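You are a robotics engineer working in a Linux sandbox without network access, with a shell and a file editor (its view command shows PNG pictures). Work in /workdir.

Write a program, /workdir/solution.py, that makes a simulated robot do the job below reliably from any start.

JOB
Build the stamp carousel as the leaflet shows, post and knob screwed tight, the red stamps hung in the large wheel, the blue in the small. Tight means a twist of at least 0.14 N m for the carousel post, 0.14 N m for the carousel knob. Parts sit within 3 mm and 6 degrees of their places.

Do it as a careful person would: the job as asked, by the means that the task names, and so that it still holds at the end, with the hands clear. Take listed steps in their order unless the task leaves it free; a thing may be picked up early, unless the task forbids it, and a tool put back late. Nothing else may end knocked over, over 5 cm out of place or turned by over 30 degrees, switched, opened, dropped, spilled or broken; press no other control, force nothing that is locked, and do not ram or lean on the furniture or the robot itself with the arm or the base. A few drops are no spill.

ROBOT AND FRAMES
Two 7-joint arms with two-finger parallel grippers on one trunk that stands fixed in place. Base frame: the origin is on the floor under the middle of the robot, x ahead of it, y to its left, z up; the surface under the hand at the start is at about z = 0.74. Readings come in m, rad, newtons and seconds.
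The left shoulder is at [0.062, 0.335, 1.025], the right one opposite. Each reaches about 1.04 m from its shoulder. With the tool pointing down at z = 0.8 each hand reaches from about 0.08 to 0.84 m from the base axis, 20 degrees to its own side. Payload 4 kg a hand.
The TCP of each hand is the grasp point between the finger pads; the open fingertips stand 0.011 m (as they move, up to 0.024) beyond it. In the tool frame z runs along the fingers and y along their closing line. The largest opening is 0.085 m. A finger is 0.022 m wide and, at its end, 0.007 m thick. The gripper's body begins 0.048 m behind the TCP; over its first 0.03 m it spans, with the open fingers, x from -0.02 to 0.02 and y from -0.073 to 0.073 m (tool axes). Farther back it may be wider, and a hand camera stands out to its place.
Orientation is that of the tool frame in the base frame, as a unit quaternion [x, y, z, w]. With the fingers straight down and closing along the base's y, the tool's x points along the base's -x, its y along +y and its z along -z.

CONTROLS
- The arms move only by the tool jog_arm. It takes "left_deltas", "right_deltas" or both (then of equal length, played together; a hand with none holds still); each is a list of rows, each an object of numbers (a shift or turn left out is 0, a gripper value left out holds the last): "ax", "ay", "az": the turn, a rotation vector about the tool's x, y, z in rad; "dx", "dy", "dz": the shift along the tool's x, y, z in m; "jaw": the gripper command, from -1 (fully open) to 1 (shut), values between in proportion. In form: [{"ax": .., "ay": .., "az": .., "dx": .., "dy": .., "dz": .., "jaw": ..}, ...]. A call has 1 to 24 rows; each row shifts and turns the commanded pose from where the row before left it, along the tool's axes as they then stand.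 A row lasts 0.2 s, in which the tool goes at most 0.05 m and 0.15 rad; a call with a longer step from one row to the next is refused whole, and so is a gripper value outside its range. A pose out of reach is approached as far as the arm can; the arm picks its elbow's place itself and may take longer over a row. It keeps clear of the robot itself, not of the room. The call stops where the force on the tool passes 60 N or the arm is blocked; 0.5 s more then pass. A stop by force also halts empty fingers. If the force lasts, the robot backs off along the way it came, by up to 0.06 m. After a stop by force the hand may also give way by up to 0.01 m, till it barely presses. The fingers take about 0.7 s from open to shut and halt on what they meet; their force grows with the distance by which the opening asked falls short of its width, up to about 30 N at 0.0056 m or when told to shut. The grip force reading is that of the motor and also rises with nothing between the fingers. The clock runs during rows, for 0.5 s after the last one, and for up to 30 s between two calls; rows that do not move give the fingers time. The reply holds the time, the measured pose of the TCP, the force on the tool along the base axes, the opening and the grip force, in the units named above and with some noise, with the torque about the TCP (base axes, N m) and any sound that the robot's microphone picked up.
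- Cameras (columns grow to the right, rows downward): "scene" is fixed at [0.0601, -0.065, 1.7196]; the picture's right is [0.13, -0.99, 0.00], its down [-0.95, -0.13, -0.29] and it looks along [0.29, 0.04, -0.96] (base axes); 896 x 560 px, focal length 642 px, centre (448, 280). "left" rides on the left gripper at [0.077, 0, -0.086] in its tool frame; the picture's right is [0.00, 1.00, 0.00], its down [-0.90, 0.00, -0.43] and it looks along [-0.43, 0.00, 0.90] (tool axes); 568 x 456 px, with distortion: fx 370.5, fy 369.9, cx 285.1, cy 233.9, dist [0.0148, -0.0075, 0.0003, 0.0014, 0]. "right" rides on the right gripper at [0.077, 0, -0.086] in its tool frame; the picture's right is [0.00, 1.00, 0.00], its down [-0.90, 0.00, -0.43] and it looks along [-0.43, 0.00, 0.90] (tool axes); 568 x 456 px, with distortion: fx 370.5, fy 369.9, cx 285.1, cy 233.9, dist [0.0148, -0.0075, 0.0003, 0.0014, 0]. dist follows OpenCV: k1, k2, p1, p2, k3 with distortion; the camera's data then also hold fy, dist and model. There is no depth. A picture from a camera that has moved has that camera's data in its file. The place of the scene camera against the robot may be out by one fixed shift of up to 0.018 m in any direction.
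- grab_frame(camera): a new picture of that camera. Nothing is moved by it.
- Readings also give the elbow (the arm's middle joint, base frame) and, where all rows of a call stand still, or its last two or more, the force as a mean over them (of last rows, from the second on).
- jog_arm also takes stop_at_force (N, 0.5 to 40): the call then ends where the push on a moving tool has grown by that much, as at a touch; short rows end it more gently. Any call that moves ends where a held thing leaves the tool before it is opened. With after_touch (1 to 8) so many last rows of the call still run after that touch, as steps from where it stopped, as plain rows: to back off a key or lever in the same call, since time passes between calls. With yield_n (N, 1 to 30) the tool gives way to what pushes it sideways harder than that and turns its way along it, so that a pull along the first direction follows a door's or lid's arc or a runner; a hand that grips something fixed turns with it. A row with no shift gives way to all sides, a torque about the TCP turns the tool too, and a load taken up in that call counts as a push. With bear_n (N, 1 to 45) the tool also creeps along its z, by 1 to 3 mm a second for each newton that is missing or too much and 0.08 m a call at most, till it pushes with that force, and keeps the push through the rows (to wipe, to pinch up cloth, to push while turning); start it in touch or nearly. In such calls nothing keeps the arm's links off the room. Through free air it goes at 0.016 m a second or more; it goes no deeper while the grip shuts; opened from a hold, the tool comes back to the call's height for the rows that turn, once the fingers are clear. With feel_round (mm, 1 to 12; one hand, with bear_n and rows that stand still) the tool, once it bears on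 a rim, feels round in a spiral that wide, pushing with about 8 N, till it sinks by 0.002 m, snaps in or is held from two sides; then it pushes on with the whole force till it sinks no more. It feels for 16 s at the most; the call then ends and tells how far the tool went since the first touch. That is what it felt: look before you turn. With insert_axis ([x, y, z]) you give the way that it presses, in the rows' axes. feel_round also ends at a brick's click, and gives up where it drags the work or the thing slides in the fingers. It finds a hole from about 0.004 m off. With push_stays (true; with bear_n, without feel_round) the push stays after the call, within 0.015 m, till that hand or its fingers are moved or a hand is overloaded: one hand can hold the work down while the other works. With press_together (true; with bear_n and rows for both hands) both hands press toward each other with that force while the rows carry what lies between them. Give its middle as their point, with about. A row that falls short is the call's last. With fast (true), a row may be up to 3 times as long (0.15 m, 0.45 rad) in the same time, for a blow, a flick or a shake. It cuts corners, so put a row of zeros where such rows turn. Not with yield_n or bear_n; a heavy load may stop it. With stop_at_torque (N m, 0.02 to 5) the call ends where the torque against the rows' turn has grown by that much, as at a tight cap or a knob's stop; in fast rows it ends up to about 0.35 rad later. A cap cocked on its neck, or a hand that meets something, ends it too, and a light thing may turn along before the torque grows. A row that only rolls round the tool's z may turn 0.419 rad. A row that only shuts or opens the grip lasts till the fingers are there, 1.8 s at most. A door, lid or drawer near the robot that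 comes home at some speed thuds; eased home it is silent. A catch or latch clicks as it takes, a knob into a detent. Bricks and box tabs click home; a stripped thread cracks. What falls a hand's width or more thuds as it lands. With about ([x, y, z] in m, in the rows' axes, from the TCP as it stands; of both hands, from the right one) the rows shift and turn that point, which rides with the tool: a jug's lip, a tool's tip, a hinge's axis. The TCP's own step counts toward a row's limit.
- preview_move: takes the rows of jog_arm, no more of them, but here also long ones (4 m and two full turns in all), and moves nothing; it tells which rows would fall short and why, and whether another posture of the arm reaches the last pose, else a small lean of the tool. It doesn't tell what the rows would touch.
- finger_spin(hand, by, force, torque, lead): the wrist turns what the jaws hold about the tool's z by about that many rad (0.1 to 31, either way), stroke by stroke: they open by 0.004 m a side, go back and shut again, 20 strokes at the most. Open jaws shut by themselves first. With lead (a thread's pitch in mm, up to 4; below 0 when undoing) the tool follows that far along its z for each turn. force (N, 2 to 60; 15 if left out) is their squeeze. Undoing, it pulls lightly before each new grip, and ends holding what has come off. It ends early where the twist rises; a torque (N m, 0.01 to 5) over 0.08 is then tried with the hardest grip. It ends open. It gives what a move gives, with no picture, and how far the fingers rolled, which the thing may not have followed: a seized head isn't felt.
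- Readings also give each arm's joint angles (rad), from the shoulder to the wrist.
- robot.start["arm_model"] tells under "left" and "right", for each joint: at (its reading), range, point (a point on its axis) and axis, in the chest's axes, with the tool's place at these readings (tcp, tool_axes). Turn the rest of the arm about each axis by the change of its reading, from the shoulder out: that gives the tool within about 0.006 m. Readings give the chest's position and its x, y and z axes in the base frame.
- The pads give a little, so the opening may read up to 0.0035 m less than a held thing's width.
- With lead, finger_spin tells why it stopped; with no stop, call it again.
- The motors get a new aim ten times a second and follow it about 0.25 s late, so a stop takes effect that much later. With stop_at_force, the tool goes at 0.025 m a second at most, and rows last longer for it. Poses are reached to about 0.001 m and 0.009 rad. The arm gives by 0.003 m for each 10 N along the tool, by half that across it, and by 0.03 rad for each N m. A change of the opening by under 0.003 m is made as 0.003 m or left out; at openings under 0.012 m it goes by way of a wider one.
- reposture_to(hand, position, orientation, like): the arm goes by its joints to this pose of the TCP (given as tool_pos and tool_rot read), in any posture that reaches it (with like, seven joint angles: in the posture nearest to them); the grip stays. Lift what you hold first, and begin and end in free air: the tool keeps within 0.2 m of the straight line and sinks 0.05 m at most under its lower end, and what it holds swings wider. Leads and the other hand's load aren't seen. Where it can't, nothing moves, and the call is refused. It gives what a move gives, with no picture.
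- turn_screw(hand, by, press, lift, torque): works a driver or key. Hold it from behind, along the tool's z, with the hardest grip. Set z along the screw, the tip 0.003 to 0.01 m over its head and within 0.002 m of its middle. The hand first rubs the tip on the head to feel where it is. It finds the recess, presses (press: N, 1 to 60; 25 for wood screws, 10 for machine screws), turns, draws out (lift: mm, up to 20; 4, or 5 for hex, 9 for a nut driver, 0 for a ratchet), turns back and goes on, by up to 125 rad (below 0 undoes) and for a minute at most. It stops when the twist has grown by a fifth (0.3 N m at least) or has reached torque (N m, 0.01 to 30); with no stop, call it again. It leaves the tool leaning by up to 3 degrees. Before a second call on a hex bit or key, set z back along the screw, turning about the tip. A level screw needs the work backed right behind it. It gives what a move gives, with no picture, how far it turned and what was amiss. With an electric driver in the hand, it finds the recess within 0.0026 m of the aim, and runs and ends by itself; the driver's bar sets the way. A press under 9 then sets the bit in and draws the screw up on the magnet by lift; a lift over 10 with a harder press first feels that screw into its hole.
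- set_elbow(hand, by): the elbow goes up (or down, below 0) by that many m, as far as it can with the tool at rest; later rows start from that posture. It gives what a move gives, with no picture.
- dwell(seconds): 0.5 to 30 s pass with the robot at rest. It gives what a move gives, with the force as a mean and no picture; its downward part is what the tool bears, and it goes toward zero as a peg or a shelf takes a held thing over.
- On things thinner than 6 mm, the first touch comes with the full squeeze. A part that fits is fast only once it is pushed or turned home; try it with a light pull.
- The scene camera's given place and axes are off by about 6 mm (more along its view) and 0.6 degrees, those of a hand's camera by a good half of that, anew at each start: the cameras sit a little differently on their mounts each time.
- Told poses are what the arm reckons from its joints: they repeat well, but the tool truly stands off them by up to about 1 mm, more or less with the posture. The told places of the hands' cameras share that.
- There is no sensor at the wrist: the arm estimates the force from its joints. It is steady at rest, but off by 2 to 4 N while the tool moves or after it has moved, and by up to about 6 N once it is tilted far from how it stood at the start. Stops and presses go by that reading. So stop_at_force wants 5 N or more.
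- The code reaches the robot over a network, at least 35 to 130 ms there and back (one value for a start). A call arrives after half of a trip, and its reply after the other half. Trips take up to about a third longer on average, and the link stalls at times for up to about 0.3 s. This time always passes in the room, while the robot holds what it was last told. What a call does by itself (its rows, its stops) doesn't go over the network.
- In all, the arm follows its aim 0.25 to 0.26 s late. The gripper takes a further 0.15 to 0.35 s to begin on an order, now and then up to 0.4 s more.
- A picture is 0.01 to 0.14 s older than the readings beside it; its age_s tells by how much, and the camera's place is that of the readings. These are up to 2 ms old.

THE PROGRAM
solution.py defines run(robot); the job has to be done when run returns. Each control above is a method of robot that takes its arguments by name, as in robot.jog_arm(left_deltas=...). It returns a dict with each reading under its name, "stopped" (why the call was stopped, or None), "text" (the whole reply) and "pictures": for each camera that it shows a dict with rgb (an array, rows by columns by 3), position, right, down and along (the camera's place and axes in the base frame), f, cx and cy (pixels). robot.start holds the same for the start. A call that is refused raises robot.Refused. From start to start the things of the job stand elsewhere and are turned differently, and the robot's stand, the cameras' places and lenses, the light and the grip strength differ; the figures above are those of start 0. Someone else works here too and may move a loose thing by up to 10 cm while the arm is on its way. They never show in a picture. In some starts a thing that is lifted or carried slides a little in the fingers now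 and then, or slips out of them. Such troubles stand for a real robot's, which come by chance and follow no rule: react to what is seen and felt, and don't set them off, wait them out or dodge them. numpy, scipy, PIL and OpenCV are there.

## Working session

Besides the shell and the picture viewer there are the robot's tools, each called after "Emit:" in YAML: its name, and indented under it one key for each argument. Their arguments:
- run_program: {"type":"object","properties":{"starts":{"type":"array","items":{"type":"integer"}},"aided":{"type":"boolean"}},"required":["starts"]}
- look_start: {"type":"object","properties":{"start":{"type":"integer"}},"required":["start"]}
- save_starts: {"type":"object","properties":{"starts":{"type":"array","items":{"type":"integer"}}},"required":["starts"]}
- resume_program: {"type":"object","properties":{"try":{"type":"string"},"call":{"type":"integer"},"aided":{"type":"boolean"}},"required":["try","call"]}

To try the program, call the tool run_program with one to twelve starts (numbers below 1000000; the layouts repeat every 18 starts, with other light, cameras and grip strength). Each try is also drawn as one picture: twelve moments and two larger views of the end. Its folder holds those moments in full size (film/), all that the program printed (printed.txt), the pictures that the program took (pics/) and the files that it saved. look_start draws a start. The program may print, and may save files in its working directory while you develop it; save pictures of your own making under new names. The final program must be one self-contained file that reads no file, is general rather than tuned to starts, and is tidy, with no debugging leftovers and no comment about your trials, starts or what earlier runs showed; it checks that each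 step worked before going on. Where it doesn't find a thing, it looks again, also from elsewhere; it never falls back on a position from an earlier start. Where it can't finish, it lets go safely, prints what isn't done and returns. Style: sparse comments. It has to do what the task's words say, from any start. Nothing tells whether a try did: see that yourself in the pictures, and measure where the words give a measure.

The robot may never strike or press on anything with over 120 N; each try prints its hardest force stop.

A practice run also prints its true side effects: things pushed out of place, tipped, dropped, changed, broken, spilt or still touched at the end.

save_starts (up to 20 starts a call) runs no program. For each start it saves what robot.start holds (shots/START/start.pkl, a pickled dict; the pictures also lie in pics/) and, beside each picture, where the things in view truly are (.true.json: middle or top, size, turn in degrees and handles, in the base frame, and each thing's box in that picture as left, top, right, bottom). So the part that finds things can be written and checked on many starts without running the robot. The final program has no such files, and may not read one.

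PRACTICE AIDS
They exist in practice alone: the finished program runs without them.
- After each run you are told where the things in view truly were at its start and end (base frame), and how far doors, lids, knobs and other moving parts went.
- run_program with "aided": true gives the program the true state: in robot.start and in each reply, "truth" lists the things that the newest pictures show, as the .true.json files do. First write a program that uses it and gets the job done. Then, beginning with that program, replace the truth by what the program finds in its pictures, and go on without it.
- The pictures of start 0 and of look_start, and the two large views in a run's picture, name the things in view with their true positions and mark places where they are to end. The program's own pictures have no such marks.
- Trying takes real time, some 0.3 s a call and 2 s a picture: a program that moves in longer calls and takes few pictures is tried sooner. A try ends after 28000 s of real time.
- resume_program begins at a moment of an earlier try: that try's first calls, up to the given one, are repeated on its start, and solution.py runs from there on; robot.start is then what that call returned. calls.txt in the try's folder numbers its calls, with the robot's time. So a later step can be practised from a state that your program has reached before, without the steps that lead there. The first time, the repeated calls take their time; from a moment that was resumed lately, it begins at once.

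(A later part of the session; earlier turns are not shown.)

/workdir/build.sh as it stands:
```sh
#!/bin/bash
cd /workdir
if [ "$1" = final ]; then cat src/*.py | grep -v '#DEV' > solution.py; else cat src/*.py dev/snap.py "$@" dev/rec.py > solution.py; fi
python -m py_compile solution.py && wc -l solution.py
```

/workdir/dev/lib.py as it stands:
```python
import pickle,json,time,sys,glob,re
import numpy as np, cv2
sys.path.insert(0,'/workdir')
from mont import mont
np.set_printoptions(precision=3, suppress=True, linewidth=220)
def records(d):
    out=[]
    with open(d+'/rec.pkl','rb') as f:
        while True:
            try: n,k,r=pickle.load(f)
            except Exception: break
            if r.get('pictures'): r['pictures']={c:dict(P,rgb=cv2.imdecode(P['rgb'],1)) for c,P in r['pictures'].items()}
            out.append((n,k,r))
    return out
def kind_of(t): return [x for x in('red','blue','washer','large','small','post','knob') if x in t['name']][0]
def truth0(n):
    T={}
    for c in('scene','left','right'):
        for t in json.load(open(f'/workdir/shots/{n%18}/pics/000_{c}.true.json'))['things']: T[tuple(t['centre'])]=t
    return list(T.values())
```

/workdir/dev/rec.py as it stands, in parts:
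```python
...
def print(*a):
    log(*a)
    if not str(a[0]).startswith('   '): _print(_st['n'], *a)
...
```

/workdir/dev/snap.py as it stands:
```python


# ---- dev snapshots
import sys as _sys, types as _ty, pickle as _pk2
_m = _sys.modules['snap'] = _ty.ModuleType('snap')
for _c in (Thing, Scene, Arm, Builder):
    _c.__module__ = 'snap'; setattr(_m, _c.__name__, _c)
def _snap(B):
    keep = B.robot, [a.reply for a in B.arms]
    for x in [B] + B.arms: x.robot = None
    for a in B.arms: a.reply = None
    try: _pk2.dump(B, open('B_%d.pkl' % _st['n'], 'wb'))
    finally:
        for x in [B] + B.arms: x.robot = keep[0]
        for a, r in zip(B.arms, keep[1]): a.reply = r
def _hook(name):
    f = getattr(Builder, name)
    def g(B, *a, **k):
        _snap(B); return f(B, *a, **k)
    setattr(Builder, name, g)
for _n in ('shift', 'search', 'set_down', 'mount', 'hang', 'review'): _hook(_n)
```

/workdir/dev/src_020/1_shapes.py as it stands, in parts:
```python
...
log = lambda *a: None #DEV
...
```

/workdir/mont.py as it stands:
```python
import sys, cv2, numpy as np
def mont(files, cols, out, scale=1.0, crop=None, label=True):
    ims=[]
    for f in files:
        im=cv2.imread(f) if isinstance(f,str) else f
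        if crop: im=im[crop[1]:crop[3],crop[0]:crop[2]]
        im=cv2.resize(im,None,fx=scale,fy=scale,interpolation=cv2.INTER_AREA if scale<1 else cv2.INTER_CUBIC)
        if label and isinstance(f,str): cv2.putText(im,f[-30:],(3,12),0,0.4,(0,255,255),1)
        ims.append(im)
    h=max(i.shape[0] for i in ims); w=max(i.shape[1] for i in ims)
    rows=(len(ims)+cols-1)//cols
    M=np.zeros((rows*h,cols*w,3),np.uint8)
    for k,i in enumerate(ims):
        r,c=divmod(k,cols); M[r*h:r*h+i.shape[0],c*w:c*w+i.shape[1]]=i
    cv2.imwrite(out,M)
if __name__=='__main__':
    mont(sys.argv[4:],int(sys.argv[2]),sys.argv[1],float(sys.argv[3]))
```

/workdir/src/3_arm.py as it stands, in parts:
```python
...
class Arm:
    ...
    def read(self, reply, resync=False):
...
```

```bash
cd /workdir && cat > dev/spins3.py <<'E'
exec(open('dev/lib.py').read())
d=sys.argv[1]; a,b=int(sys.argv[2]),int(sys.argv[3])
R=records(d)
from scipy.spatial.transform import Rotation
for i in range(a,b+1):
    n,k,r=R[i]
    s=k.get('hand') or ('left' if 'left_deltas' in k else 'right')
    if s+'_tool_pos' not in r: continue
    tr={t['name']:t for t in r.get('truth') or []}
    z=Rotation.from_quat(r[s+'_tool_rot']).as_matrix()[:,2]
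    print(i,n[:6],(np.array(r[s+'_tool_pos'])*1000).round(1),'tilt',(z[:2]*1000).round(0),r[s+'_force'],r.get('fingers rolled'),*[(x[-5:],tr[x]['centre'],tr[x].get('yaw',tr[x].get('turn'))) for x in ('carousel post','large wheel') if x in tr])
E
python dev/spins3.py runs/028_start116 270 292 | cut -c1-190; python dev/spins3.py runs/028_start124 228 246 | cut -c1-190
```

```text
270 jog_ar [473.5 -90.6 939.3] tilt [-6. -1.] [1.8, -0.2, -1.9] None (' post', [0.474, -0.089, 0.923], 91.0) ('wheel', [0.473, -0.09, 0.845], -91.0)
272 jog_ar [472.4 -90.9 934.7] tilt [ -1. -10.] [3.1, -5.3, 6.5] None (' post', [0.473, -0.09, 0.919], 91.0) ('wheel', [0.473, -0.09, 0.845], -91.0)
273 jog_ar [472.4 -91.  934.6] tilt [-2. -4.] [5.1, -5.4, 5.6] None (' post', [0.473, -0.09, 0.919], 91.0) ('wheel', [0.473, -0.09, 0.845], -91.0)
274 finger [468.7 -85.4 930.3] tilt [-12.   7.] [-0.4, 1.0, 0.6] 2.025 (' post', [0.473, -0.09, 0.919], -26.0) ('wheel', [0.473, -0.09, 0.845], -91.0)
275 jog_ar [473.4 -91.1 934.7] tilt [-5. -4.] [-0.4, 0.2, -0.6] None (' post', [0.473, -0.09, 0.919], -26.0) ('wheel', [0.473, -0.09, 0.845], -91.0)
276 finger [472.2 -88.2 934.3] tilt [-4.  0.] [-0.7, -0.9, -0.3] 3.002 (' post', [0.473, -0.09, 0.918], 163.0) ('wheel', [0.473, -0.09, 0.845], -91.0)
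277 jog_ar [472.3 -90.8 934.9] tilt [3. 1.] [0.4, -1.2, -0.6] None (' post', [0.473, -0.09, 0.918], 163.0) ('wheel', [0.473, -0.09, 0.845], -91.0)
278 finger [472.6 -89.  934.4] tilt [-1. -2.] [0.7, -0.7, -2.0] 3.002 (' post', [0.473, -0.09, 0.917], -9.0) ('wheel', [0.473, -0.09, 0.845], -91.0)
279 jog_ar [472.4 -91.3 933.7] tilt [1. 2.] [-0.2, 2.3, -1.2] None (' post', [0.473, -0.09, 0.917], -9.0) ('wheel', [0.473, -0.09, 0.845], -91.0)
280 finger [472.8 -88.7 933.4] tilt [-2.  1.] [-1.2, -0.8, -1.4] 3.002 (' post', [0.473, -0.09, 0.917], 179.0) ('wheel', [0.473, -0.09, 0.845], -91.0)
281 jog_ar [471.4 -91.1 933.1] tilt [4. 2.] [-0.8, 0.1, 0.7] None (' post', [0.473, -0.09, 0.917], 179.0) ('wheel', [0.473, -0.09, 0.845], -91.0)
282 finger [472.5 -89.1 932.8] tilt [ 3. -4.] [0.2, -1.2, 0.6] 3.002 (' post', [0.473, -0.09, 0.916], 7.0) ('wheel', [0.473, -0.09, 0.845], -91.0)
283 jog_ar [472.9 -91.4 932.8] tilt [5. 4.] [-0.2, 1.3, 0.7] None (' post', [0.473, -0.09, 0.916], 7.0) ('wheel', [0.473, -0.09, 0.845], -91.0)
284 finger [472.1 -88.2 932.4] tilt [ 2. -1.] [-1.7, -1.4, 1.3] 3.002 (' post', [0.473, -0.09, 0.916], -162.0) ('wheel', [0.473, -0.09, 0.845], -91.0)
285 jog_ar [472.2 -90.5 932.4] tilt [2. 3.] [0.1, -0.6, -0.7] None (' post', [0.473, -0.09, 0.916], -162.0) ('wheel', [0.473, -0.09, 0.845], -91.0)
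286 finger [472.8 -89.4 931.9] tilt [2. 4.] [-1.5, 0.8, 0.0] 3.002 (' post', [0.473, -0.09, 0.915], 25.0) ('wheel', [0.473, -0.09, 0.845], -91.0)
287 jog_ar [473.  -90.9 932.1] tilt [-2.  1.] [-0.8, 1.0, -0.3] None (' post', [0.473, -0.09, 0.915], 25.0) ('wheel', [0.473, -0.09, 0.845], -91.0)
288 finger [472.7 -88.9 931.3] tilt [-1. -2.] [-1.4, -0.4, 0.7] 3.002 (' post', [0.473, -0.09, 0.915], -147.0) ('wheel', [0.473, -0.09, 0.845], -91.0)
289 jog_ar [472.9 -91.  931.2] tilt [-1.  3.] [-1.0, 1.8, -0.2] None (' post', [0.473, -0.09, 0.915], -147.0) ('wheel', [0.473, -0.09, 0.845], -91.0)
290 finger [473.1 -89.9 931.3] tilt [5. 3.] [-1.0, -1.1, 1.1] 1.99 (' post', [0.473, -0.09, 0.914], 95.0) ('wheel', [0.473, -0.09, 0.845], -91.0)
291 jog_ar [472.4 -90.4 930.1] tilt [1. 2.] [-0.5, 0.1, 1.1] None (' post', [0.473, -0.09, 0.914], 95.0) ('wheel', [0.473, -0.09, 0.845], -91.0)
292 finger [472.8 -89.1 930.3] tilt [-1. -2.] [-0.4, -0.6, -0.7] 0.175 (' post', [0.473, -0.09, 0.914], 91.0) ('wheel', [0.473, -0.09, 0.845], -91.0)
228 jog_ar [522.7  59.2 935.3] tilt [-2. -1.] [0.1, 0.0, -0.8] None (' post', [0.523, 0.06, 0.919], 86.0) ('wheel', [0.523, 0.06, 0.845], -89.0)
229 jog_ar [522.7  59.2 935.3] tilt [-3.  0.] [0.6, 0.3, 0.8] None (' post', [0.523, 0.06, 0.919], 86.0) ('wheel', [0.523, 0.06, 0.845], -89.0)
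230 finger [522.6  60.9 934.7] tilt [3. 1.] [-0.2, -0.7, 0.4] 2.042 (' post', [0.523, 0.06, 0.919], -31.0) ('wheel', [0.523, 0.06, 0.845], -89.0)
231 jog_ar [522.4  58.9 934.8] tilt [-2.  1.] [-0.7, 0.7, 1.6] None (' post', [0.523, 0.06, 0.919], -31.0) ('wheel', [0.523, 0.06, 0.845], -89.0)
232 finger [522.6  61.2 934.5] tilt [-1. -2.] [-0.7, -1.0, 0.1] 3.002 (' post', [0.523, 0.06, 0.918], 157.0) ('wheel', [0.523, 0.06, 0.845], -89.0)
233 jog_ar [523.4  58.3 933.9] tilt [-3.  4.] [-1.5, 1.4, 1.6] None (' post', [0.523, 0.06, 0.918], 157.0) ('wheel', [0.523, 0.06, 0.845], -89.0)
234 finger [522.1  61.8 933.6] tilt [-0.  4.] [-0.9, 0.3, 0.6] 3.002 (' post', [0.523, 0.06, 0.917], -15.0) ('wheel', [0.523, 0.06, 0.845], -89.0)
235 jog_ar [522.4  59.8 933.5] tilt [-0. -4.] [0.1, 0.0, 1.3] None (' post', [0.523, 0.06, 0.917], -15.0) ('wheel', [0.523, 0.06, 0.845], -89.0)
236 finger [522.1  61.7 932.9] tilt [-1. -2.] [-2.5, 0.5, 0.4] 3.002 (' post', [0.523, 0.06, 0.917], 174.0) ('wheel', [0.523, 0.06, 0.845], -89.0)
237 jog_ar [522.6  59.4 933.3] tilt [-0. -4.] [-0.3, -0.6, 1.8] None (' post', [0.523, 0.06, 0.917], 174.0) ('wheel', [0.523, 0.06, 0.845], -89.0)
238 finger [522.5  61.3 932.9] tilt [ 2. -5.] [-0.3, 0.0, 1.2] 3.002 (' post', [0.523, 0.06, 0.916], 1.0) ('wheel', [0.523, 0.06, 0.845], -89.0)
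239 jog_ar [522.5  58.8 932.9] tilt [-2.  1.] [0.2, 0.8, 0.8] None (' post', [0.523, 0.06, 0.916], 1.0) ('wheel', [0.523, 0.06, 0.845], -89.0)
240 finger [522.3  61.2 932.5] tilt [-0.  4.] [0.8, 0.9, 1.1] 3.002 (' post', [0.523, 0.06, 0.916], -171.0) ('wheel', [0.523, 0.06, 0.845], -89.0)
241 jog_ar [523.6  58.2 932. ] tilt [-1. -2.] [-0.4, 1.3, 0.3] None (' post', [0.523, 0.06, 0.916], -171.0) ('wheel', [0.523, 0.06, 0.845], -89.0)
242 finger [521.7  62.  931.2] tilt [-2.  1.] [1.0, -0.8, 0.1] 3.002 (' post', [0.523, 0.06, 0.915], 17.0) ('wheel', [0.523, 0.06, 0.845], -89.0)
243 jog_ar [522.6  59.4 931.6] tilt [ 4. -6.] [-0.3, -0.6, 1.7] None (' post', [0.523, 0.06, 0.915], 17.0) ('wheel', [0.523, 0.06, 0.845], -89.0)
244 finger [522.7  61.2 931.3] tilt [-1. -2.] [-0.4, 1.3, 1.5] 3.002 (' post', [0.523, 0.06, 0.915], -153.0) ('wheel', [0.523, 0.06, 0.845], -89.0)
245 jog_ar [522.6  58.8 930.6] tilt [-0. -9.] [-1.5, 0.7, 2.1] None (' post', [0.523, 0.06, 0.915], -153.0) ('wheel', [0.523, 0.06, 0.845], -89.0)
246 finger [523.   60.4 930.9] tilt [ 0. -7.] [1.8, 1.8, 0.1] 1.606 (' post', [0.523, 0.06, 0.914], 86.0) ('wheel', [0.523, 0.06, 0.845], -89.0)
```

```bash
cd /workdir && cat > dev/margins.py <<'E'
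import glob,re,sys,collections
S=collections.defaultdict(list)
for d in sorted(sum((glob.glob('runs/'+a+'_*') for a in sys.argv[1:]),[])):
    if d.endswith('028_start127'): continue
    tag=d[5:].replace('_start','/'); kind=None; first=True
    for l in open(d+'/log.txt'):
        w=l.split()
        if len(w)<4: continue
        at=tag+':'+w[0]
        try:
            if w[2]=='pick': kind=w[3]; first=False
            if w[2] in('sight','mounted','hung'): S[w[2]].append((float(w[-2]),at,kind,w[-1]))
            elif w[2]=='track': S['track '+w[3]].append((float(w[-2]),at,w[-1]))
            elif w[2]=='hold': S['hold'].append((float(re.findall(r'([\d.]+) *\] [\d.]+$',l.strip())[0]),at,kind,w[-1]))
            elif w[2]=='grip' and len(w)>5: S['grip'].append((float(w[-1]),at,kind))
            elif first and w[2] in('red','blue','washer','post','knob','large','small'): S['survey '+w[2]].append((float(w[-1]),at))
        except Exception as e: pass
for k,v in sorted(S.items()):
    v.sort(key=lambda x:x[0]); print(k,len(v),'med %.2f'%v[len(v)//2][0],' | '.join(' '.join(map(str,x)) for x in v[:(9 if k in('sight','hold') else 5)]))
E
python dev/margins.py 019 020 028; grep -l 'search 0' runs/0{19,20,28}_*/log.txt | while read f; do awk -v f=$f '/ pick /{exit} /search 0/{print f, $0}' $f; done | cut -c1-120
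```

```text
grip 693 med 0.79 0.42 028/130:198 red | 0.43 020/112:203 red | 0.49 020/121:57 knob | 0.52 019/102:157 red | 0.55 020/116:1103 red
hold 1358 med 0.80 0.44 019/101:470 knob 0.54 | 0.47 020/119:354 knob 0.57 | 0.54 028/116:424 knob 0.56 | 0.54 028/130:200 red 0.55 | 0.55 019/109:63 blue 0.51 | 0.55 020/112:205 red 0.56 | 0.56 020/116:658 red 0.51 | 0.56 020/116:1444 knob 0.55 | 0.57 020/116:661 red 0.51
hung 353 med 0.74 0.58 028/125:228 red 0.59 | 0.68 020/118:449 blue 0.59 | 0.68 028/125:391 blue 0.59 | 0.7 019/101:158 red 0.58 | 0.7 020/114:140 red 0.59
mounted 208 med 0.74 0.5 019/103:115 washer 0.81 | 0.53 020/117:191 washer 0.82 | 0.55 019/102:105 washer 0.81 | 0.55 020/116:78 washer 0.81 | 0.55 028/123:87 washer 0.8
sight 1496 med 0.83 0.0 019/109:67 blue 1.0 | 0.0 020/115:496 blue 0 | 0.0 020/115:572 blue 0 | 0.0 020/115:596 blue 0 | 0.12 028/130:296 small 0.47 | 0.13 019/102:169 red 1.0 | 0.16 028/124:283 small 0.42 | 0.42 019/101:260 post 0.8 | 0.43 019/101:236 post 0.78
survey blue 140 med 0.84 0.7 020/120:40 | 0.7 028/113:42 | 0.71 020/113:40 | 0.72 020/102:40 | 0.74 019/111:40
survey knob 35 med 0.80 0.49 020/118:40 | 0.62 019/103:40 | 0.62 020/121:40 | 0.62 028/130:40 | 0.69 020/114:40
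survey large 35 med 0.91 0.78 020/120:40 | 0.85 019/109:40 | 0.86 020/117:40 | 0.86 028/124:44 | 0.87 019/104:40
survey post 35 med 0.67 0.59 020/120:40 | 0.62 019/104:40 | 0.62 020/117:40 | 0.63 019/101:40 | 0.63 019/109:40
survey red 210 med 0.81 0.65 020/117:40 | 0.66 019/103:40 | 0.67 020/121:40 | 0.68 020/112:40 | 0.69 019/104:40
survey small 35 med 0.91 0.89 019/104:40 | 0.89 019/109:40 | 0.89 020/117:40 | 0.89 028/126:42 | 0.89 028/213:41
survey washer 70 med 0.81 0.71 019/104:40 | 0.73 019/110:40 | 0.74 028/126:42 | 0.75 019/101:40 | 0.75 019/107:40
track base 76 med 0.82 0.59 020/118:130 0.93 | 0.59 028/125:89 0.94 | 0.6 028/125:101 0.95 | 0.62 020/118:117 0.95 | 0.66 019/110:100 0.94
track large 549 med 0.79 0.0 019/105:369 0 | 0.0 019/107:321 0 | 0.0 020/115:497 0 | 0.0 020/115:497 0 | 0.0 020/115:497 0
track post 73 med 0.64 0.59 019/107:282 0.34 | 0.59 020/117:405 0.37 | 0.6 020/113:339 0.37 | 0.6 020/116:1342 0.35 | 0.6 028/113:398 0.29
track small 394 med 0.79 0.0 019/101:483 0 | 0.0 019/105:369 0 | 0.0 019/106:399 0 | 0.0 019/107:321 0 | 0.0 020/115:497 0
runs/028_start127/log.txt   48   75 search 0 ['small', 'red', 'blue', 'washer', 'knob'] None
```

```bash
cd /workdir && ./build.sh
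```

```text
1698 solution.py
```

Emit:
run_program:
  starts: [127,131,132,133,134,135,136,137,138,139,140,141]
  aided: true

```text
start 127: the program ran to its end; ended at 1133 s after 516 calls; force stops 0; side effects: none; picture: runs/029_start127/film.png
truly, at the start (base frame, m): brass washer middle [0.538, -0.185, 0.759], turned -90.0 degrees; large wheel middle [0.563, 0.197, 0.76], turned -2.0 degrees; red knob stamp middle [0.384, 0.289, 0.771], turned -95.0 degrees; red knob stamp middle [0.357, 0.024, 0.78], turned -161.0 degrees; red knob stamp middle [0.65, 0.04, 0.78], turned -165.0 degrees; red knob stamp middle [0.383, 0.213, 0.78], turned 80.0 degrees; red knob stamp middle [0.448, 0.165, 0.78], turned -90.0 degrees; red knob stamp middle [0.432, 0.082, 0.78], turned 120.0 degrees; brass washer middle [0.478, -0.185, 0.759], turned -90.0 degrees; small wheel middle [0.583, -0.275, 0.76], turned -90.0 degrees; blue knob stamp middle [0.62, -0.112, 0.78], turned -125.0 degrees; blue knob stamp middle [0.39, -0.104, 0.78], turned 63.0 degrees; blue knob stamp middle [0.503, -0.253, 0.78], turned -3.0 degrees; blue knob stamp middle [0.318, -0.175, 0.751], turned 91.0 degrees; carousel post middle [0.613, -0.18, 0.806], turned 90.0 degrees; carousel knob middle [0.458, -0.274, 0.765], turned 20.0 degrees
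truly, at the end (base frame, m): large wheel middle [0.524, -0.039, 0.845], turned -30.0 degrees; red knob stamp middle [0.524, 0.02, 0.826], turned -65.0 degrees; red knob stamp middle [0.524, -0.1, 0.826], turned -148.0 degrees; red knob stamp middle [0.576, -0.07, 0.826], turned -135.0 degrees; red knob stamp middle [0.472, -0.009, 0.826], turned 124.0 degrees; red knob stamp middle [0.472, -0.069, 0.826], turned -30.0 degrees; red knob stamp middle [0.575, -0.01, 0.826], turned 45.0 degrees; small wheel middle [0.524, -0.039, 0.948], turned -92.0 degrees; blue knob stamp middle [0.562, -0.04, 0.929], turned -17.0 degrees; blue knob stamp middle [0.526, -0.002, 0.929], turned -14.0 degrees; blue knob stamp middle [0.523, -0.077, 0.929], turned -5.0 degrees; blue knob stamp middle [0.487, -0.038, 0.929], turned -170.0 degrees; carousel post middle [0.524, -0.039, 0.914], turned 78.0 degrees; carousel knob middle [0.524, -0.039, 0.977], turned 4.0 degrees; folded yellow t-shirt middle [0.513, -0.484, 0.771], turned -89.0 degrees; folded yellow t-shirt middle [0.523, -0.48, 0.75], turned -91.0 degrees
437 Trouble: the knob does not go down the spindle.
515 The carousel is built.
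real 2263 cpu 78

start 131: the program ran to its end; ended at 1068 s after 485 calls; force stops 0; side effects: none; picture: runs/029_start131/film.png
truly, at the start (base frame, m): brass washer middle [0.488, -0.035, 0.759], turned -90.0 degrees; large wheel middle [0.513, 0.276, 0.76], turned -174.0 degrees; red knob stamp middle [0.411, 0.446, 0.771], turned 23.0 degrees; red knob stamp middle [0.338, 0.315, 0.78], turned -90.0 degrees; red knob stamp middle [0.393, 0.279, 0.78], turned 44.0 degrees; red knob stamp middle [0.346, 0.407, 0.78], turned -153.0 degrees; red knob stamp middle [0.32, 0.082, 0.78], turned 94.0 degrees; red knob stamp middle [0.638, 0.127, 0.752], turned -86.0 degrees; brass washer middle [0.428, -0.035, 0.759], turned -90.0 degrees; small wheel middle [0.533, -0.125, 0.76], turned -90.0 degrees; blue knob stamp middle [0.3, -0.203, 0.771], turned -4.0 degrees; blue knob stamp middle [0.313, -0.035, 0.78], turned -76.0 degrees; blue knob stamp middle [0.386, 0.048, 0.78], turned -21.0 degrees; blue knob stamp middle [0.307, -0.139, 0.78], turned -11.0 degrees; carousel post middle [0.563, -0.03, 0.806], turned 90.0 degrees; carousel knob middle [0.381, -0.03, 0.765], turned 98.0 degrees
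truly, at the end (base frame, m): large wheel middle [0.473, 0.11, 0.845], turned 148.0 degrees; red knob stamp middle [0.422, 0.141, 0.826], turned 50.0 degrees; red knob stamp middle [0.421, 0.082, 0.826], turned -33.0 degrees; red knob stamp middle [0.525, 0.138, 0.826], turned -92.0 degrees; red knob stamp middle [0.475, 0.17, 0.826], turned -139.0 degrees; red knob stamp middle [0.523, 0.079, 0.826], turned 152.0 degrees; red knob stamp middle [0.47, 0.05, 0.826], turned 83.0 degrees; small wheel middle [0.473, 0.11, 0.948], turned -89.0 degrees; blue knob stamp middle [0.474, 0.073, 0.929], turned -17.0 degrees; blue knob stamp middle [0.435, 0.109, 0.929], turned 0.0 degrees; blue knob stamp middle [0.472, 0.147, 0.929], turned -20.0 degrees; blue knob stamp middle [0.51, 0.111, 0.929], turned -57.0 degrees; carousel post middle [0.473, 0.11, 0.914], turned 79.0 degrees; carousel knob middle [0.473, 0.11, 0.977], turned 100.0 degrees; folded yellow t-shirt middle [0.463, -0.335, 0.771], turned -89.0 degrees; folded yellow t-shirt middle [0.473, -0.331, 0.75], turned -91.0 degrees
484 The carousel is built.
real 2099 cpu 88

start 132: the program ran to its end; ended at 1039 s after 456 calls; force stops 0; side effects: none; picture: runs/029_start132/film.png
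truly, at the start (base frame, m): brass washer middle [0.488, -0.035, 0.759], turned -90.0 degrees; large wheel middle [0.542, 0.27, 0.76], turned -92.0 degrees; red knob stamp middle [0.315, 0.438, 0.771], turned -26.0 degrees; red knob stamp middle [0.344, 0.251, 0.78], turned -150.0 degrees; red knob stamp middle [0.558, 0.138, 0.78], turned -170.0 degrees; red knob stamp middle [0.503, 0.451, 0.771], turned 155.0 degrees; red knob stamp middle [0.398, 0.315, 0.78], turned -90.0 degrees; red knob stamp middle [0.41, 0.016, 0.78], turned -134.0 degrees; brass washer middle [0.428, -0.035, 0.759], turned -90.0 degrees; small wheel middle [0.533, -0.125, 0.76], turned -90.0 degrees; blue knob stamp middle [0.32, 0.151, 0.78], turned 32.0 degrees; blue knob stamp middle [0.381, -0.161, 0.78], turned 3.0 degrees; blue knob stamp middle [0.446, -0.127, 0.78], turned 117.0 degrees; blue knob stamp middle [0.338, -0.102, 0.78], turned -136.0 degrees; carousel post middle [0.563, -0.03, 0.806], turned 90.0 degrees; carousel knob middle [0.288, 0.095, 0.756], turned -46.0 degrees
truly, at the end (base frame, m): large wheel middle [0.473, 0.11, 0.845], turned -91.0 degrees; red knob stamp middle [0.474, 0.169, 0.826], turned -12.0 degrees; red knob stamp middle [0.471, 0.051, 0.826], turned -72.0 degrees; red knob stamp middle [0.421, 0.082, 0.826], turned -98.0 degrees; red knob stamp middle [0.422, 0.141, 0.826], turned 154.0 degrees; small wheel middle [0.473, 0.11, 0.948], turned -90.0 degrees; blue knob stamp middle [0.473, 0.148, 0.929], turned 34.0 degrees; blue knob stamp middle [0.474, 0.073, 0.929], turned 16.0 degrees; blue knob stamp middle [0.51, 0.11, 0.929], turned 99.0 degrees; blue knob stamp middle [0.436, 0.111, 0.929], turned -60.0 degrees; carousel post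 middle [0.472, 0.11, 0.914], turned 75.0 degrees; carousel knob middle [0.472, 0.11, 0.977], turned -41.0 degrees; folded yellow t-shirt middle [0.463, -0.335, 0.771], turned -89.0 degrees; folded yellow t-shirt middle [0.473, -0.33, 0.75], turned -91.0 degrees
455 The carousel is built.
real 1962 cpu 71

start 133: the program ran to its end; ended at 986 s after 446 calls; force stops 0; side effects: none; picture: runs/029_start133/film.png
truly, at the start (base frame, m): brass washer middle [0.488, -0.035, 0.759], turned -90.0 degrees; large wheel middle [0.521, 0.32, 0.76], turned -90.0 degrees; red knob stamp middle [0.405, 0.352, 0.78], turned -116.0 degrees; red knob stamp middle [0.377, 0.265, 0.78], turned -17.0 degrees; red knob stamp middle [0.505, 0.027, 0.78], turned -90.0 degrees; red knob stamp middle [0.341, 0.443, 0.771], turned -134.0 degrees; red knob stamp middle [0.35, 0.133, 0.78], turned 12.0 degrees; red knob stamp middle [0.316, 0.223, 0.78], turned 160.0 degrees; brass washer middle [0.428, -0.035, 0.759], turned -90.0 degrees; small wheel middle [0.533, -0.125, 0.76], turned -90.0 degrees; blue knob stamp middle [0.368, 0.053, 0.78], turned 135.0 degrees; blue knob stamp middle [0.312, 0.055, 0.78], turned 93.0 degrees; blue knob stamp middle [0.335, -0.04, 0.78], turned 128.0 degrees; blue knob stamp middle [0.403, -0.155, 0.78], turned -90.0 degrees; carousel post middle [0.563, -0.03, 0.806], turned 90.0 degrees; carousel knob middle [0.305, -0.177, 0.765], turned -12.0 degrees
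truly, at the end (base frame, m): large wheel middle [0.473, 0.111, 0.845], turned -91.0 degrees; red knob stamp middle [0.422, 0.14, 0.826], turned -116.0 degrees; red knob stamp middle [0.525, 0.139, 0.826], turned -47.0 degrees; red knob stamp middle [0.422, 0.08, 0.826], turned -47.0 degrees; red knob stamp middle [0.474, 0.17, 0.826], turned -121.0 degrees; red knob stamp middle [0.525, 0.079, 0.826], turned 11.0 degrees; red knob stamp middle [0.472, 0.051, 0.826], turned -2.0 degrees; small wheel middle [0.472, 0.11, 0.948], turned -89.0 degrees; blue knob stamp middle [0.471, 0.147, 0.929], turned 106.0 degrees; blue knob stamp middle [0.435, 0.109, 0.929], turned -174.0 degrees; blue knob stamp middle [0.473, 0.073, 0.929], turned -142.0 degrees; blue knob stamp middle [0.51, 0.111, 0.929], turned -94.0 degrees; carousel post middle [0.473, 0.11, 0.914], turned 76.0 degrees; carousel knob middle [0.473, 0.11, 0.977], turned 66.0 degrees; folded yellow t-shirt middle [0.463, -0.335, 0.771], turned -89.0 degrees; folded yellow t-shirt middle [0.473, -0.33, 0.75], turned -91.0 degrees
445 The carousel is built.
real 1863 cpu 68

start 134: the program ran to its end; ended at 958 s after 427 calls; force stops 0; side effects: none; picture: runs/029_start134/film.png
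truly, at the start (base frame, m): brass washer middle [0.488, -0.235, 0.759], turned -90.0 degrees; large wheel middle [0.521, 0.12, 0.76], turned -90.0 degrees; red knob stamp middle [0.368, 0.245, 0.771], turned 20.0 degrees; red knob stamp middle [0.385, 0.097, 0.78], turned 110.0 degrees; red knob stamp middle [0.324, -0.124, 0.78], turned -129.0 degrees; red knob stamp middle [0.418, 0.189, 0.78], turned 8.0 degrees; red knob stamp middle [0.349, -0.009, 0.78], turned 4.0 degrees; red knob stamp middle [0.598, -0.006, 0.78], turned -176.0 degrees; brass washer middle [0.428, -0.235, 0.759], turned -90.0 degrees; small wheel middle [0.538, -0.346, 0.76], turned -89.0 degrees; blue knob stamp middle [0.317, -0.2, 0.78], turned 39.0 degrees; blue knob stamp middle [0.427, -0.371, 0.78], turned -123.0 degrees; blue knob stamp middle [0.499, -0.182, 0.78], turned 149.0 degrees; blue knob stamp middle [0.351, -0.31, 0.78], turned 15.0 degrees; carousel post middle [0.563, -0.23, 0.806], turned 90.0 degrees; carousel knob middle [0.552, -0.001, 0.765], turned 173.0 degrees
truly, at the end (base frame, m): large wheel middle [0.473, -0.09, 0.845], turned -89.0 degrees; red knob stamp middle [0.472, -0.031, 0.826], turned 50.0 degrees; red knob stamp middle [0.524, -0.06, 0.826], turned 51.0 degrees; red knob stamp middle [0.474, -0.149, 0.826], turned -113.0 degrees; red knob stamp middle [0.421, -0.062, 0.826], turned 54.0 degrees; red knob stamp middle [0.423, -0.121, 0.826], turned -9.0 degrees; red knob stamp middle [0.525, -0.119, 0.826], turned -71.0 degrees; small wheel middle [0.473, -0.091, 0.948], turned -91.0 degrees; blue knob stamp middle [0.51, -0.091, 0.929], turned 165.0 degrees; blue knob stamp middle [0.472, -0.128, 0.929], turned -124.0 degrees; blue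 knob stamp middle [0.474, -0.053, 0.929], turned 114.0 degrees; blue knob stamp middle [0.436, -0.09, 0.929], turned 20.0 degrees; carousel post middle [0.473, -0.09, 0.914], turned 93.0 degrees; carousel knob middle [0.473, -0.09, 0.977], turned -168.0 degrees; folded yellow t-shirt middle [0.463, -0.535, 0.771], turned -89.0 degrees; folded yellow t-shirt middle [0.473, -0.53, 0.75], turned -91.0 degrees
426 The carousel is built.
real 1861 cpu 62

start 135: the program ran to its end; ended at 1077 s after 518 calls; force stops 0; side effects: none; picture: runs/029_start135/film.png
truly, at the start (base frame, m): brass washer middle [0.488, -0.135, 0.759], turned -90.0 degrees; large wheel middle [0.521, 0.22, 0.76], turned -90.0 degrees; red knob stamp middle [0.404, 0.366, 0.752], turned -158.0 degrees; red knob stamp middle [0.338, 0.215, 0.78], turned -90.0 degrees; red knob stamp middle [0.578, 0.107, 0.78], turned 145.0 degrees; red knob stamp middle [0.315, 0.351, 0.771], turned 153.0 degrees; red knob stamp middle [0.313, 0.074, 0.78], turned 151.0 degrees; red knob stamp middle [0.642, -0.026, 0.766], turned 21.0 degrees; brass washer middle [0.428, -0.135, 0.759], turned -90.0 degrees; small wheel middle [0.544, -0.215, 0.76], turned 178.0 degrees; blue knob stamp middle [0.442, -0.176, 0.78], turned -171.0 degrees; blue knob stamp middle [0.46, -0.089, 0.78], turned 112.0 degrees; blue knob stamp middle [0.351, -0.032, 0.78], turned -79.0 degrees; blue knob stamp middle [0.311, -0.073, 0.78], turned 93.0 degrees; carousel post middle [0.563, -0.13, 0.806], turned 90.0 degrees; carousel knob middle [0.355, 0.127, 0.765], turned 122.0 degrees
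truly, at the end (base frame, m): large wheel middle [0.473, 0.01, 0.845], turned -88.0 degrees; red knob stamp middle [0.421, 0.038, 0.826], turned 116.0 degrees; red knob stamp middle [0.523, 0.041, 0.826], turned 86.0 degrees; red knob stamp middle [0.471, 0.069, 0.826], turned 170.0 degrees; red knob stamp middle [0.526, -0.019, 0.826], turned -148.0 degrees; small wheel middle [0.473, 0.01, 0.948], turned 178.0 degrees; blue knob stamp middle [0.471, -0.028, 0.929], turned -173.0 degrees; blue knob stamp middle [0.436, 0.012, 0.929], turned 19.0 degrees; blue knob stamp middle [0.476, 0.047, 0.929], turned -54.0 degrees; blue knob stamp middle [0.511, 0.008, 0.929], turned 28.0 degrees; carousel knob middle [0.473, 0.01, 0.977], turned 174.0 degrees; folded yellow t-shirt middle [0.463, -0.435, 0.771], turned -89.0 degrees; folded yellow t-shirt middle [0.473, -0.43, 0.75], turned -91.0 degrees
517 The carousel is built.
real 2110 cpu 82

start 136: the program ran to its end; ended at 1034 s after 474 calls; force stops 0; side effects: none; picture: runs/029_start136/film.png
truly, at the start (base frame, m): brass washer middle [0.488, -0.085, 0.759], turned -90.0 degrees; large wheel middle [0.521, 0.27, 0.76], turned -90.0 degrees; red knob stamp middle [0.438, 0.39, 0.771], turned 106.0 degrees; red knob stamp middle [0.395, 0.183, 0.78], turned 145.0 degrees; red knob stamp middle [0.432, -0.035, 0.78], turned -158.0 degrees; red knob stamp middle [0.297, 0.375, 0.771], turned 23.0 degrees; red knob stamp middle [0.319, 0.15, 0.78], turned -23.0 degrees; red knob stamp middle [0.321, 0.062, 0.78], turned 106.0 degrees; brass washer middle [0.428, -0.085, 0.759], turned -90.0 degrees; small wheel middle [0.503, -0.177, 0.76], turned -179.0 degrees; blue knob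 stamp middle [0.358, -0.215, 0.78], turned 167.0 degrees; blue knob stamp middle [0.384, -0.017, 0.78], turned -70.0 degrees; blue knob stamp middle [0.338, -0.004, 0.78], turned 158.0 degrees; blue knob stamp middle [0.34, -0.09, 0.78], turned -14.0 degrees; carousel post middle [0.563, -0.08, 0.806], turned 90.0 degrees; carousel knob middle [0.56, 0.09, 0.765], turned -102.0 degrees
truly, at the end (base frame, m): large wheel middle [0.473, 0.061, 0.845], turned -87.0 degrees; red knob stamp middle [0.42, 0.088, 0.826], turned 139.0 degrees; red knob stamp middle [0.523, 0.093, 0.826], turned 104.0 degrees; red knob stamp middle [0.476, 0.002, 0.826], turned -141.0 degrees; red knob stamp middle [0.469, 0.121, 0.826], turned 41.0 degrees; red knob stamp middle [0.423, 0.029, 0.826], turned 40.0 degrees; red knob stamp middle [0.526, 0.034, 0.826], turned 166.0 degrees; small wheel middle [0.473, 0.061, 0.948], turned 178.0 degrees; blue knob stamp middle [0.472, 0.024, 0.929], turned 147.0 degrees; blue knob stamp middle [0.436, 0.062, 0.929], turned -83.0 degrees; blue knob stamp middle [0.474, 0.099, 0.929], turned 143.0 degrees; blue knob stamp middle [0.51, 0.059, 0.929], turned -78.0 degrees; carousel post middle [0.473, 0.061, 0.914], turned 88.0 degrees; carousel knob middle [0.473, 0.061, 0.977], turned -150.0 degrees; folded yellow t-shirt middle [0.463, -0.385, 0.771], turned -89.0 degrees; folded yellow t-shirt middle [0.473, -0.38, 0.75], turned -91.0 degrees
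473 The carousel is built.
real 2025 cpu 75

start 137: the program ran to its end; ended at 943 s after 442 calls; force stops 0; side effects: none; picture: runs/029_start137/film.png
truly, at the start (base frame, m): brass washer middle [0.488, -0.135, 0.759], turned -90.0 degrees; large wheel middle [0.521, 0.22, 0.76], turned -90.0 degrees; red knob stamp middle [0.349, 0.307, 0.78], turned -61.0 degrees; red knob stamp middle [0.316, 0.202, 0.78], turned 138.0 degrees; red knob stamp middle [0.356, 0.043, 0.78], turned 99.0 degrees; red knob stamp middle [0.415, 0.274, 0.78], turned -90.0 degrees; red knob stamp middle [0.593, 0.088, 0.78], turned -113.0 degrees; red knob stamp middle [0.376, -0.1, 0.78], turned 0.0 degrees; brass washer middle [0.428, -0.135, 0.759], turned -90.0 degrees; small wheel middle [0.533, -0.225, 0.76], turned -90.0 degrees; blue knob stamp middle [0.381, -0.22, 0.78], turned -161.0 degrees; blue knob stamp middle [0.4, -0.274, 0.78], turned -52.0 degrees; blue knob stamp middle [0.37, -0.145, 0.78], turned -3.0 degrees; blue knob stamp middle [0.447, -0.179, 0.78], turned 47.0 degrees; carousel post middle [0.563, -0.13, 0.806], turned 90.0 degrees; carousel knob middle [0.305, -0.048, 0.765], turned 29.0 degrees
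truly, at the end (base frame, m): large wheel middle [0.473, 0.01, 0.845], turned -88.0 degrees; red knob stamp middle [0.471, 0.069, 0.826], turned -29.0 degrees; red knob stamp middle [0.422, -0.023, 0.826], turned -161.0 degrees; red knob stamp middle [0.527, -0.018, 0.826], turned 118.0 degrees; red knob stamp middle [0.42, 0.037, 0.826], turned -29.0 degrees; red knob stamp middle [0.524, 0.042, 0.826], turned -154.0 degrees; red knob stamp middle [0.476, -0.049, 0.826], turned 16.0 degrees; small wheel middle [0.473, 0.01, 0.948], turned -92.0 degrees; blue knob stamp middle [0.436, 0.01, 0.929], turned 166.0 degrees; blue knob stamp middle [0.471, -0.028, 0.929], turned -69.0 degrees; blue knob stamp middle [0.474, 0.047, 0.929], turned -37.0 degrees; blue knob stamp middle [0.511, 0.008, 0.929], turned -135.0 degrees; carousel post middle [0.473, 0.01, 0.914], turned 86.0 degrees; carousel knob middle [0.473, 0.01, 0.977], turned 85.0 degrees; folded yellow t-shirt middle [0.463, -0.435, 0.771], turned -89.0 degrees; folded yellow t-shirt middle [0.473, -0.43, 0.75], turned -91.0 degrees
360 Trouble: the knob slid in the fingers.
441 The carousel is built.
real 1811 cpu 67

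start 138: the program ran to its end; ended at 1024 s after 496 calls; force stops 0; side effects: none; picture: runs/029_start138/film.png
truly, at the start (base frame, m): brass washer middle [0.488, -0.185, 0.759], turned -90.0 degrees; large wheel middle [0.494, 0.154, 0.76], turned 170.0 degrees; red knob stamp middle [0.331, 0.307, 0.752], turned 176.0 degrees; red knob stamp middle [0.328, 0.179, 0.78], turned -6.0 degrees; red knob stamp middle [0.308, -0.034, 0.78], turned 106.0 degrees; red knob stamp middle [0.421, 0.295, 0.771], turned -30.0 degrees; red knob stamp middle [0.311, 0.085, 0.78], turned 63.0 degrees; red knob stamp middle [0.572, -0.024, 0.78], turned -127.0 degrees; brass washer middle [0.428, -0.185, 0.759], turned -90.0 degrees; small wheel middle [0.533, -0.275, 0.76], turned -90.0 degrees; blue knob stamp middle [0.58, -0.088, 0.78], turned 171.0 degrees; blue knob stamp middle [0.29, -0.253, 0.771], turned -129.0 degrees; blue knob stamp middle [0.317, 0.019, 0.78], turned 165.0 degrees; blue knob stamp middle [0.363, -0.204, 0.78], turned -54.0 degrees; carousel post middle [0.563, -0.18, 0.806], turned 90.0 degrees; carousel knob middle [0.311, -0.129, 0.765], turned 123.0 degrees
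truly, at the end (base frame, m): large wheel middle [0.473, -0.04, 0.845], turned 149.0 degrees; red knob stamp middle [0.423, -0.009, 0.826], turned -58.0 degrees; red knob stamp middle [0.421, -0.069, 0.826], turned 52.0 degrees; red knob stamp middle [0.471, -0.1, 0.826], turned 120.0 degrees; red knob stamp middle [0.474, 0.019, 0.826], turned -32.0 degrees; red knob stamp middle [0.526, -0.01, 0.826], turned -71.0 degrees; red knob stamp middle [0.523, -0.071, 0.826], turned 22.0 degrees; small wheel middle [0.472, -0.04, 0.948], turned -92.0 degrees; blue knob stamp middle [0.435, -0.038, 0.929], turned 168.0 degrees; blue knob stamp middle [0.47, -0.077, 0.929], turned -129.0 degrees; blue knob stamp middle [0.475, -0.002, 0.929], turned 163.0 degrees; blue knob stamp middle [0.509, -0.041, 0.929], turned 97.0 degrees; carousel knob middle [0.473, -0.04, 0.977], turned 138.0 degrees; folded yellow t-shirt middle [0.463, -0.485, 0.771], turned -89.0 degrees; folded yellow t-shirt middle [0.473, -0.48, 0.75], turned -91.0 degrees
327 Trouble: the fingers met something on the way down.
495 The carousel is built.
real 1932 cpu 73

start 139: the program ran to its end; ended at 1112 s after 520 calls; force stops 0; side effects: none; picture: runs/029_start139/film.png
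truly, at the start (base frame, m): brass washer middle [0.538, -0.085, 0.759], turned -90.0 degrees; large wheel middle [0.571, 0.27, 0.76], turned -90.0 degrees; red knob stamp middle [0.463, 0.475, 0.771], turned 74.0 degrees; red knob stamp middle [0.375, 0.142, 0.78], turned -20.0 degrees; red knob stamp middle [0.404, 0.264, 0.78], turned -49.0 degrees; red knob stamp middle [0.415, 0.375, 0.771], turned -26.0 degrees; red knob stamp middle [0.41, -0.061, 0.78], turned 70.0 degrees; red knob stamp middle [0.423, -0.108, 0.78], turned 166.0 degrees; brass washer middle [0.478, -0.085, 0.759], turned -90.0 degrees; small wheel middle [0.583, -0.175, 0.76], turned -90.0 degrees; blue knob stamp middle [0.371, -0.224, 0.78], turned -27.0 degrees; blue knob stamp middle [0.362, -0.069, 0.78], turned 67.0 degrees; blue knob stamp middle [0.629, -0.024, 0.78], turned 99.0 degrees; blue knob stamp middle [0.501, -0.232, 0.78], turned -99.0 degrees; carousel post middle [0.613, -0.08, 0.806], turned 90.0 degrees; carousel knob middle [0.723, 0.022, 0.758], turned 84.0 degrees
truly, at the end (base frame, m): large wheel middle [0.523, 0.06, 0.845], turned -93.0 degrees; red knob stamp middle [0.527, 0.119, 0.826], turned 72.0 degrees; red knob stamp middle [0.576, 0.086, 0.826], turned -133.0 degrees; red knob stamp middle [0.474, 0.093, 0.826], turned 17.0 degrees; small wheel middle [0.523, 0.06, 0.948], turned -97.0 degrees; blue knob stamp middle [0.52, 0.023, 0.929], turned -47.0 degrees; blue knob stamp middle [0.56, 0.056, 0.929], turned -29.0 degrees; blue knob stamp middle [0.528, 0.097, 0.929], turned 76.0 degrees; blue knob stamp middle [0.486, 0.064, 0.929], turned -120.0 degrees; carousel knob middle [0.523, 0.06, 0.977], turned -89.0 degrees; folded yellow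 t-shirt middle [0.513, -0.384, 0.771], turned -89.0 degrees; folded yellow t-shirt middle [0.523, -0.38, 0.75], turned -91.0 degrees
202 Trouble: the red stamp slipped out of the fingers.
278 Trouble: the post slid in the fingers.
519 The carousel is built.
real 2184 cpu 88

start 140: the program ran to its end; ended at 1019 s after 472 calls; force stops 0; side effects: none; picture: runs/029_start140/film.png
truly, at the start (base frame, m): brass washer middle [0.538, -0.085, 0.759], turned -90.0 degrees; large wheel middle [0.571, 0.27, 0.76], turned -90.0 degrees; red knob stamp middle [0.367, 0.324, 0.78], turned 147.0 degrees; red knob stamp middle [0.45, 0.264, 0.78], turned 78.0 degrees; red knob stamp middle [0.356, 0.034, 0.78], turned 35.0 degrees; red knob stamp middle [0.454, 0.359, 0.78], turned -62.0 degrees; red knob stamp middle [0.386, 0.15, 0.78], turned -162.0 degrees; red knob stamp middle [0.623, 0.114, 0.78], turned -71.0 degrees; brass washer middle [0.478, -0.085, 0.759], turned -90.0 degrees; small wheel middle [0.583, -0.175, 0.76], turned -90.0 degrees; blue knob stamp middle [0.368, -0.121, 0.78], turned -104.0 degrees; blue knob stamp middle [0.41, 0.056, 0.78], turned -174.0 degrees; blue knob stamp middle [0.438, -0.057, 0.78], turned 86.0 degrees; blue knob stamp middle [0.392, -0.015, 0.78], turned -104.0 degrees; carousel post middle [0.613, -0.08, 0.806], turned 90.0 degrees; carousel knob middle [0.461, -0.221, 0.765], turned -89.0 degrees
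truly, at the end (base frame, m): large wheel middle [0.523, 0.06, 0.845], turned -89.0 degrees; red knob stamp middle [0.521, 0.119, 0.826], turned 166.0 degrees; red knob stamp middle [0.472, 0.029, 0.826], turned 137.0 degrees; red knob stamp middle [0.471, 0.088, 0.826], turned -45.0 degrees; red knob stamp middle [0.524, 0.0, 0.826], turned 8.0 degrees; small wheel middle [0.523, 0.06, 0.948], turned -91.0 degrees; blue knob stamp middle [0.523, 0.023, 0.929], turned -90.0 degrees; blue knob stamp middle [0.524, 0.098, 0.929], turned 169.0 degrees; blue knob stamp middle [0.561, 0.059, 0.929], turned 10.0 degrees; blue knob stamp middle [0.486, 0.062, 0.929], turned -44.0 degrees; carousel post middle [0.523, 0.06, 0.914], turned -144.0 degrees; carousel knob middle [0.523, 0.06, 0.977], turned -91.0 degrees; folded yellow t-shirt middle [0.513, -0.384, 0.771], turned -89.0 degrees; folded yellow t-shirt middle [0.523, -0.38, 0.75], turned -91.0 degrees
189 Trouble: the red stamp slipped out of the fingers.
471 The carousel is built.
real 1939 cpu 74

start 141: the program ran to its end; ended at 983 s after 457 calls; force stops 0; side effects: none; picture: runs/029_start141/film.png
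truly, at the start (base frame, m): brass washer middle [0.438, -0.185, 0.759], turned -90.0 degrees; large wheel middle [0.471, 0.17, 0.76], turned -90.0 degrees; red knob stamp middle [0.324, 0.208, 0.78], turned 141.0 degrees; red knob stamp middle [0.297, -0.077, 0.78], turned 140.0 degrees; red knob stamp middle [0.351, 0.153, 0.78], turned 157.0 degrees; red knob stamp middle [0.547, 0.285, 0.771], turned 132.0 degrees; red knob stamp middle [0.294, 0.15, 0.78], turned -13.0 degrees; red knob stamp middle [0.295, -0.005, 0.78], turned 42.0 degrees; brass washer middle [0.378, -0.185, 0.759], turned -90.0 degrees; small wheel middle [0.524, -0.289, 0.76], turned 89.0 degrees; blue knob stamp middle [0.453, -0.143, 0.78], turned 162.0 degrees; blue knob stamp middle [0.404, -0.234, 0.78], turned -116.0 degrees; blue knob stamp middle [0.311, -0.155, 0.78], turned -105.0 degrees; blue knob stamp middle [0.35, -0.33, 0.78], turned -134.0 degrees; carousel post middle [0.513, -0.18, 0.806], turned 90.0 degrees; carousel knob middle [0.426, -0.325, 0.765], turned 78.0 degrees
truly, at the end (base frame, m): large wheel middle [0.423, -0.04, 0.845], turned -88.0 degrees; red knob stamp middle [0.371, -0.013, 0.826], turned 140.0 degrees; red knob stamp middle [0.426, -0.099, 0.826], turned 171.0 degrees; red knob stamp middle [0.372, -0.073, 0.826], turned -142.0 degrees; red knob stamp middle [0.421, 0.019, 0.826], turned 133.0 degrees; red knob stamp middle [0.474, -0.01, 0.826], turned -24.0 degrees; red knob stamp middle [0.477, -0.068, 0.826], turned 74.0 degrees; small wheel middle [0.423, -0.04, 0.948], turned 90.0 degrees; blue knob stamp middle [0.424, -0.002, 0.929], turned -168.0 degrees; blue knob stamp middle [0.386, -0.04, 0.929], turned -117.0 degrees;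 blue knob stamp middle [0.462, -0.04, 0.929], turned 8.0 degrees; blue knob stamp middle [0.423, -0.077, 0.929], turned -123.0 degrees; carousel post middle [0.423, -0.04, 0.914], turned 85.0 degrees; carousel knob middle [0.423, -0.04, 0.977], turned 75.0 degrees; folded yellow t-shirt middle [0.413, -0.485, 0.771], turned -89.0 degrees; folded yellow t-shirt middle [0.423, -0.48, 0.75], turned -91.0 degrees
356 Trouble: the blue stamp slipped out of the fingers.
456 The carousel is built.
real 1894 cpu 70
```

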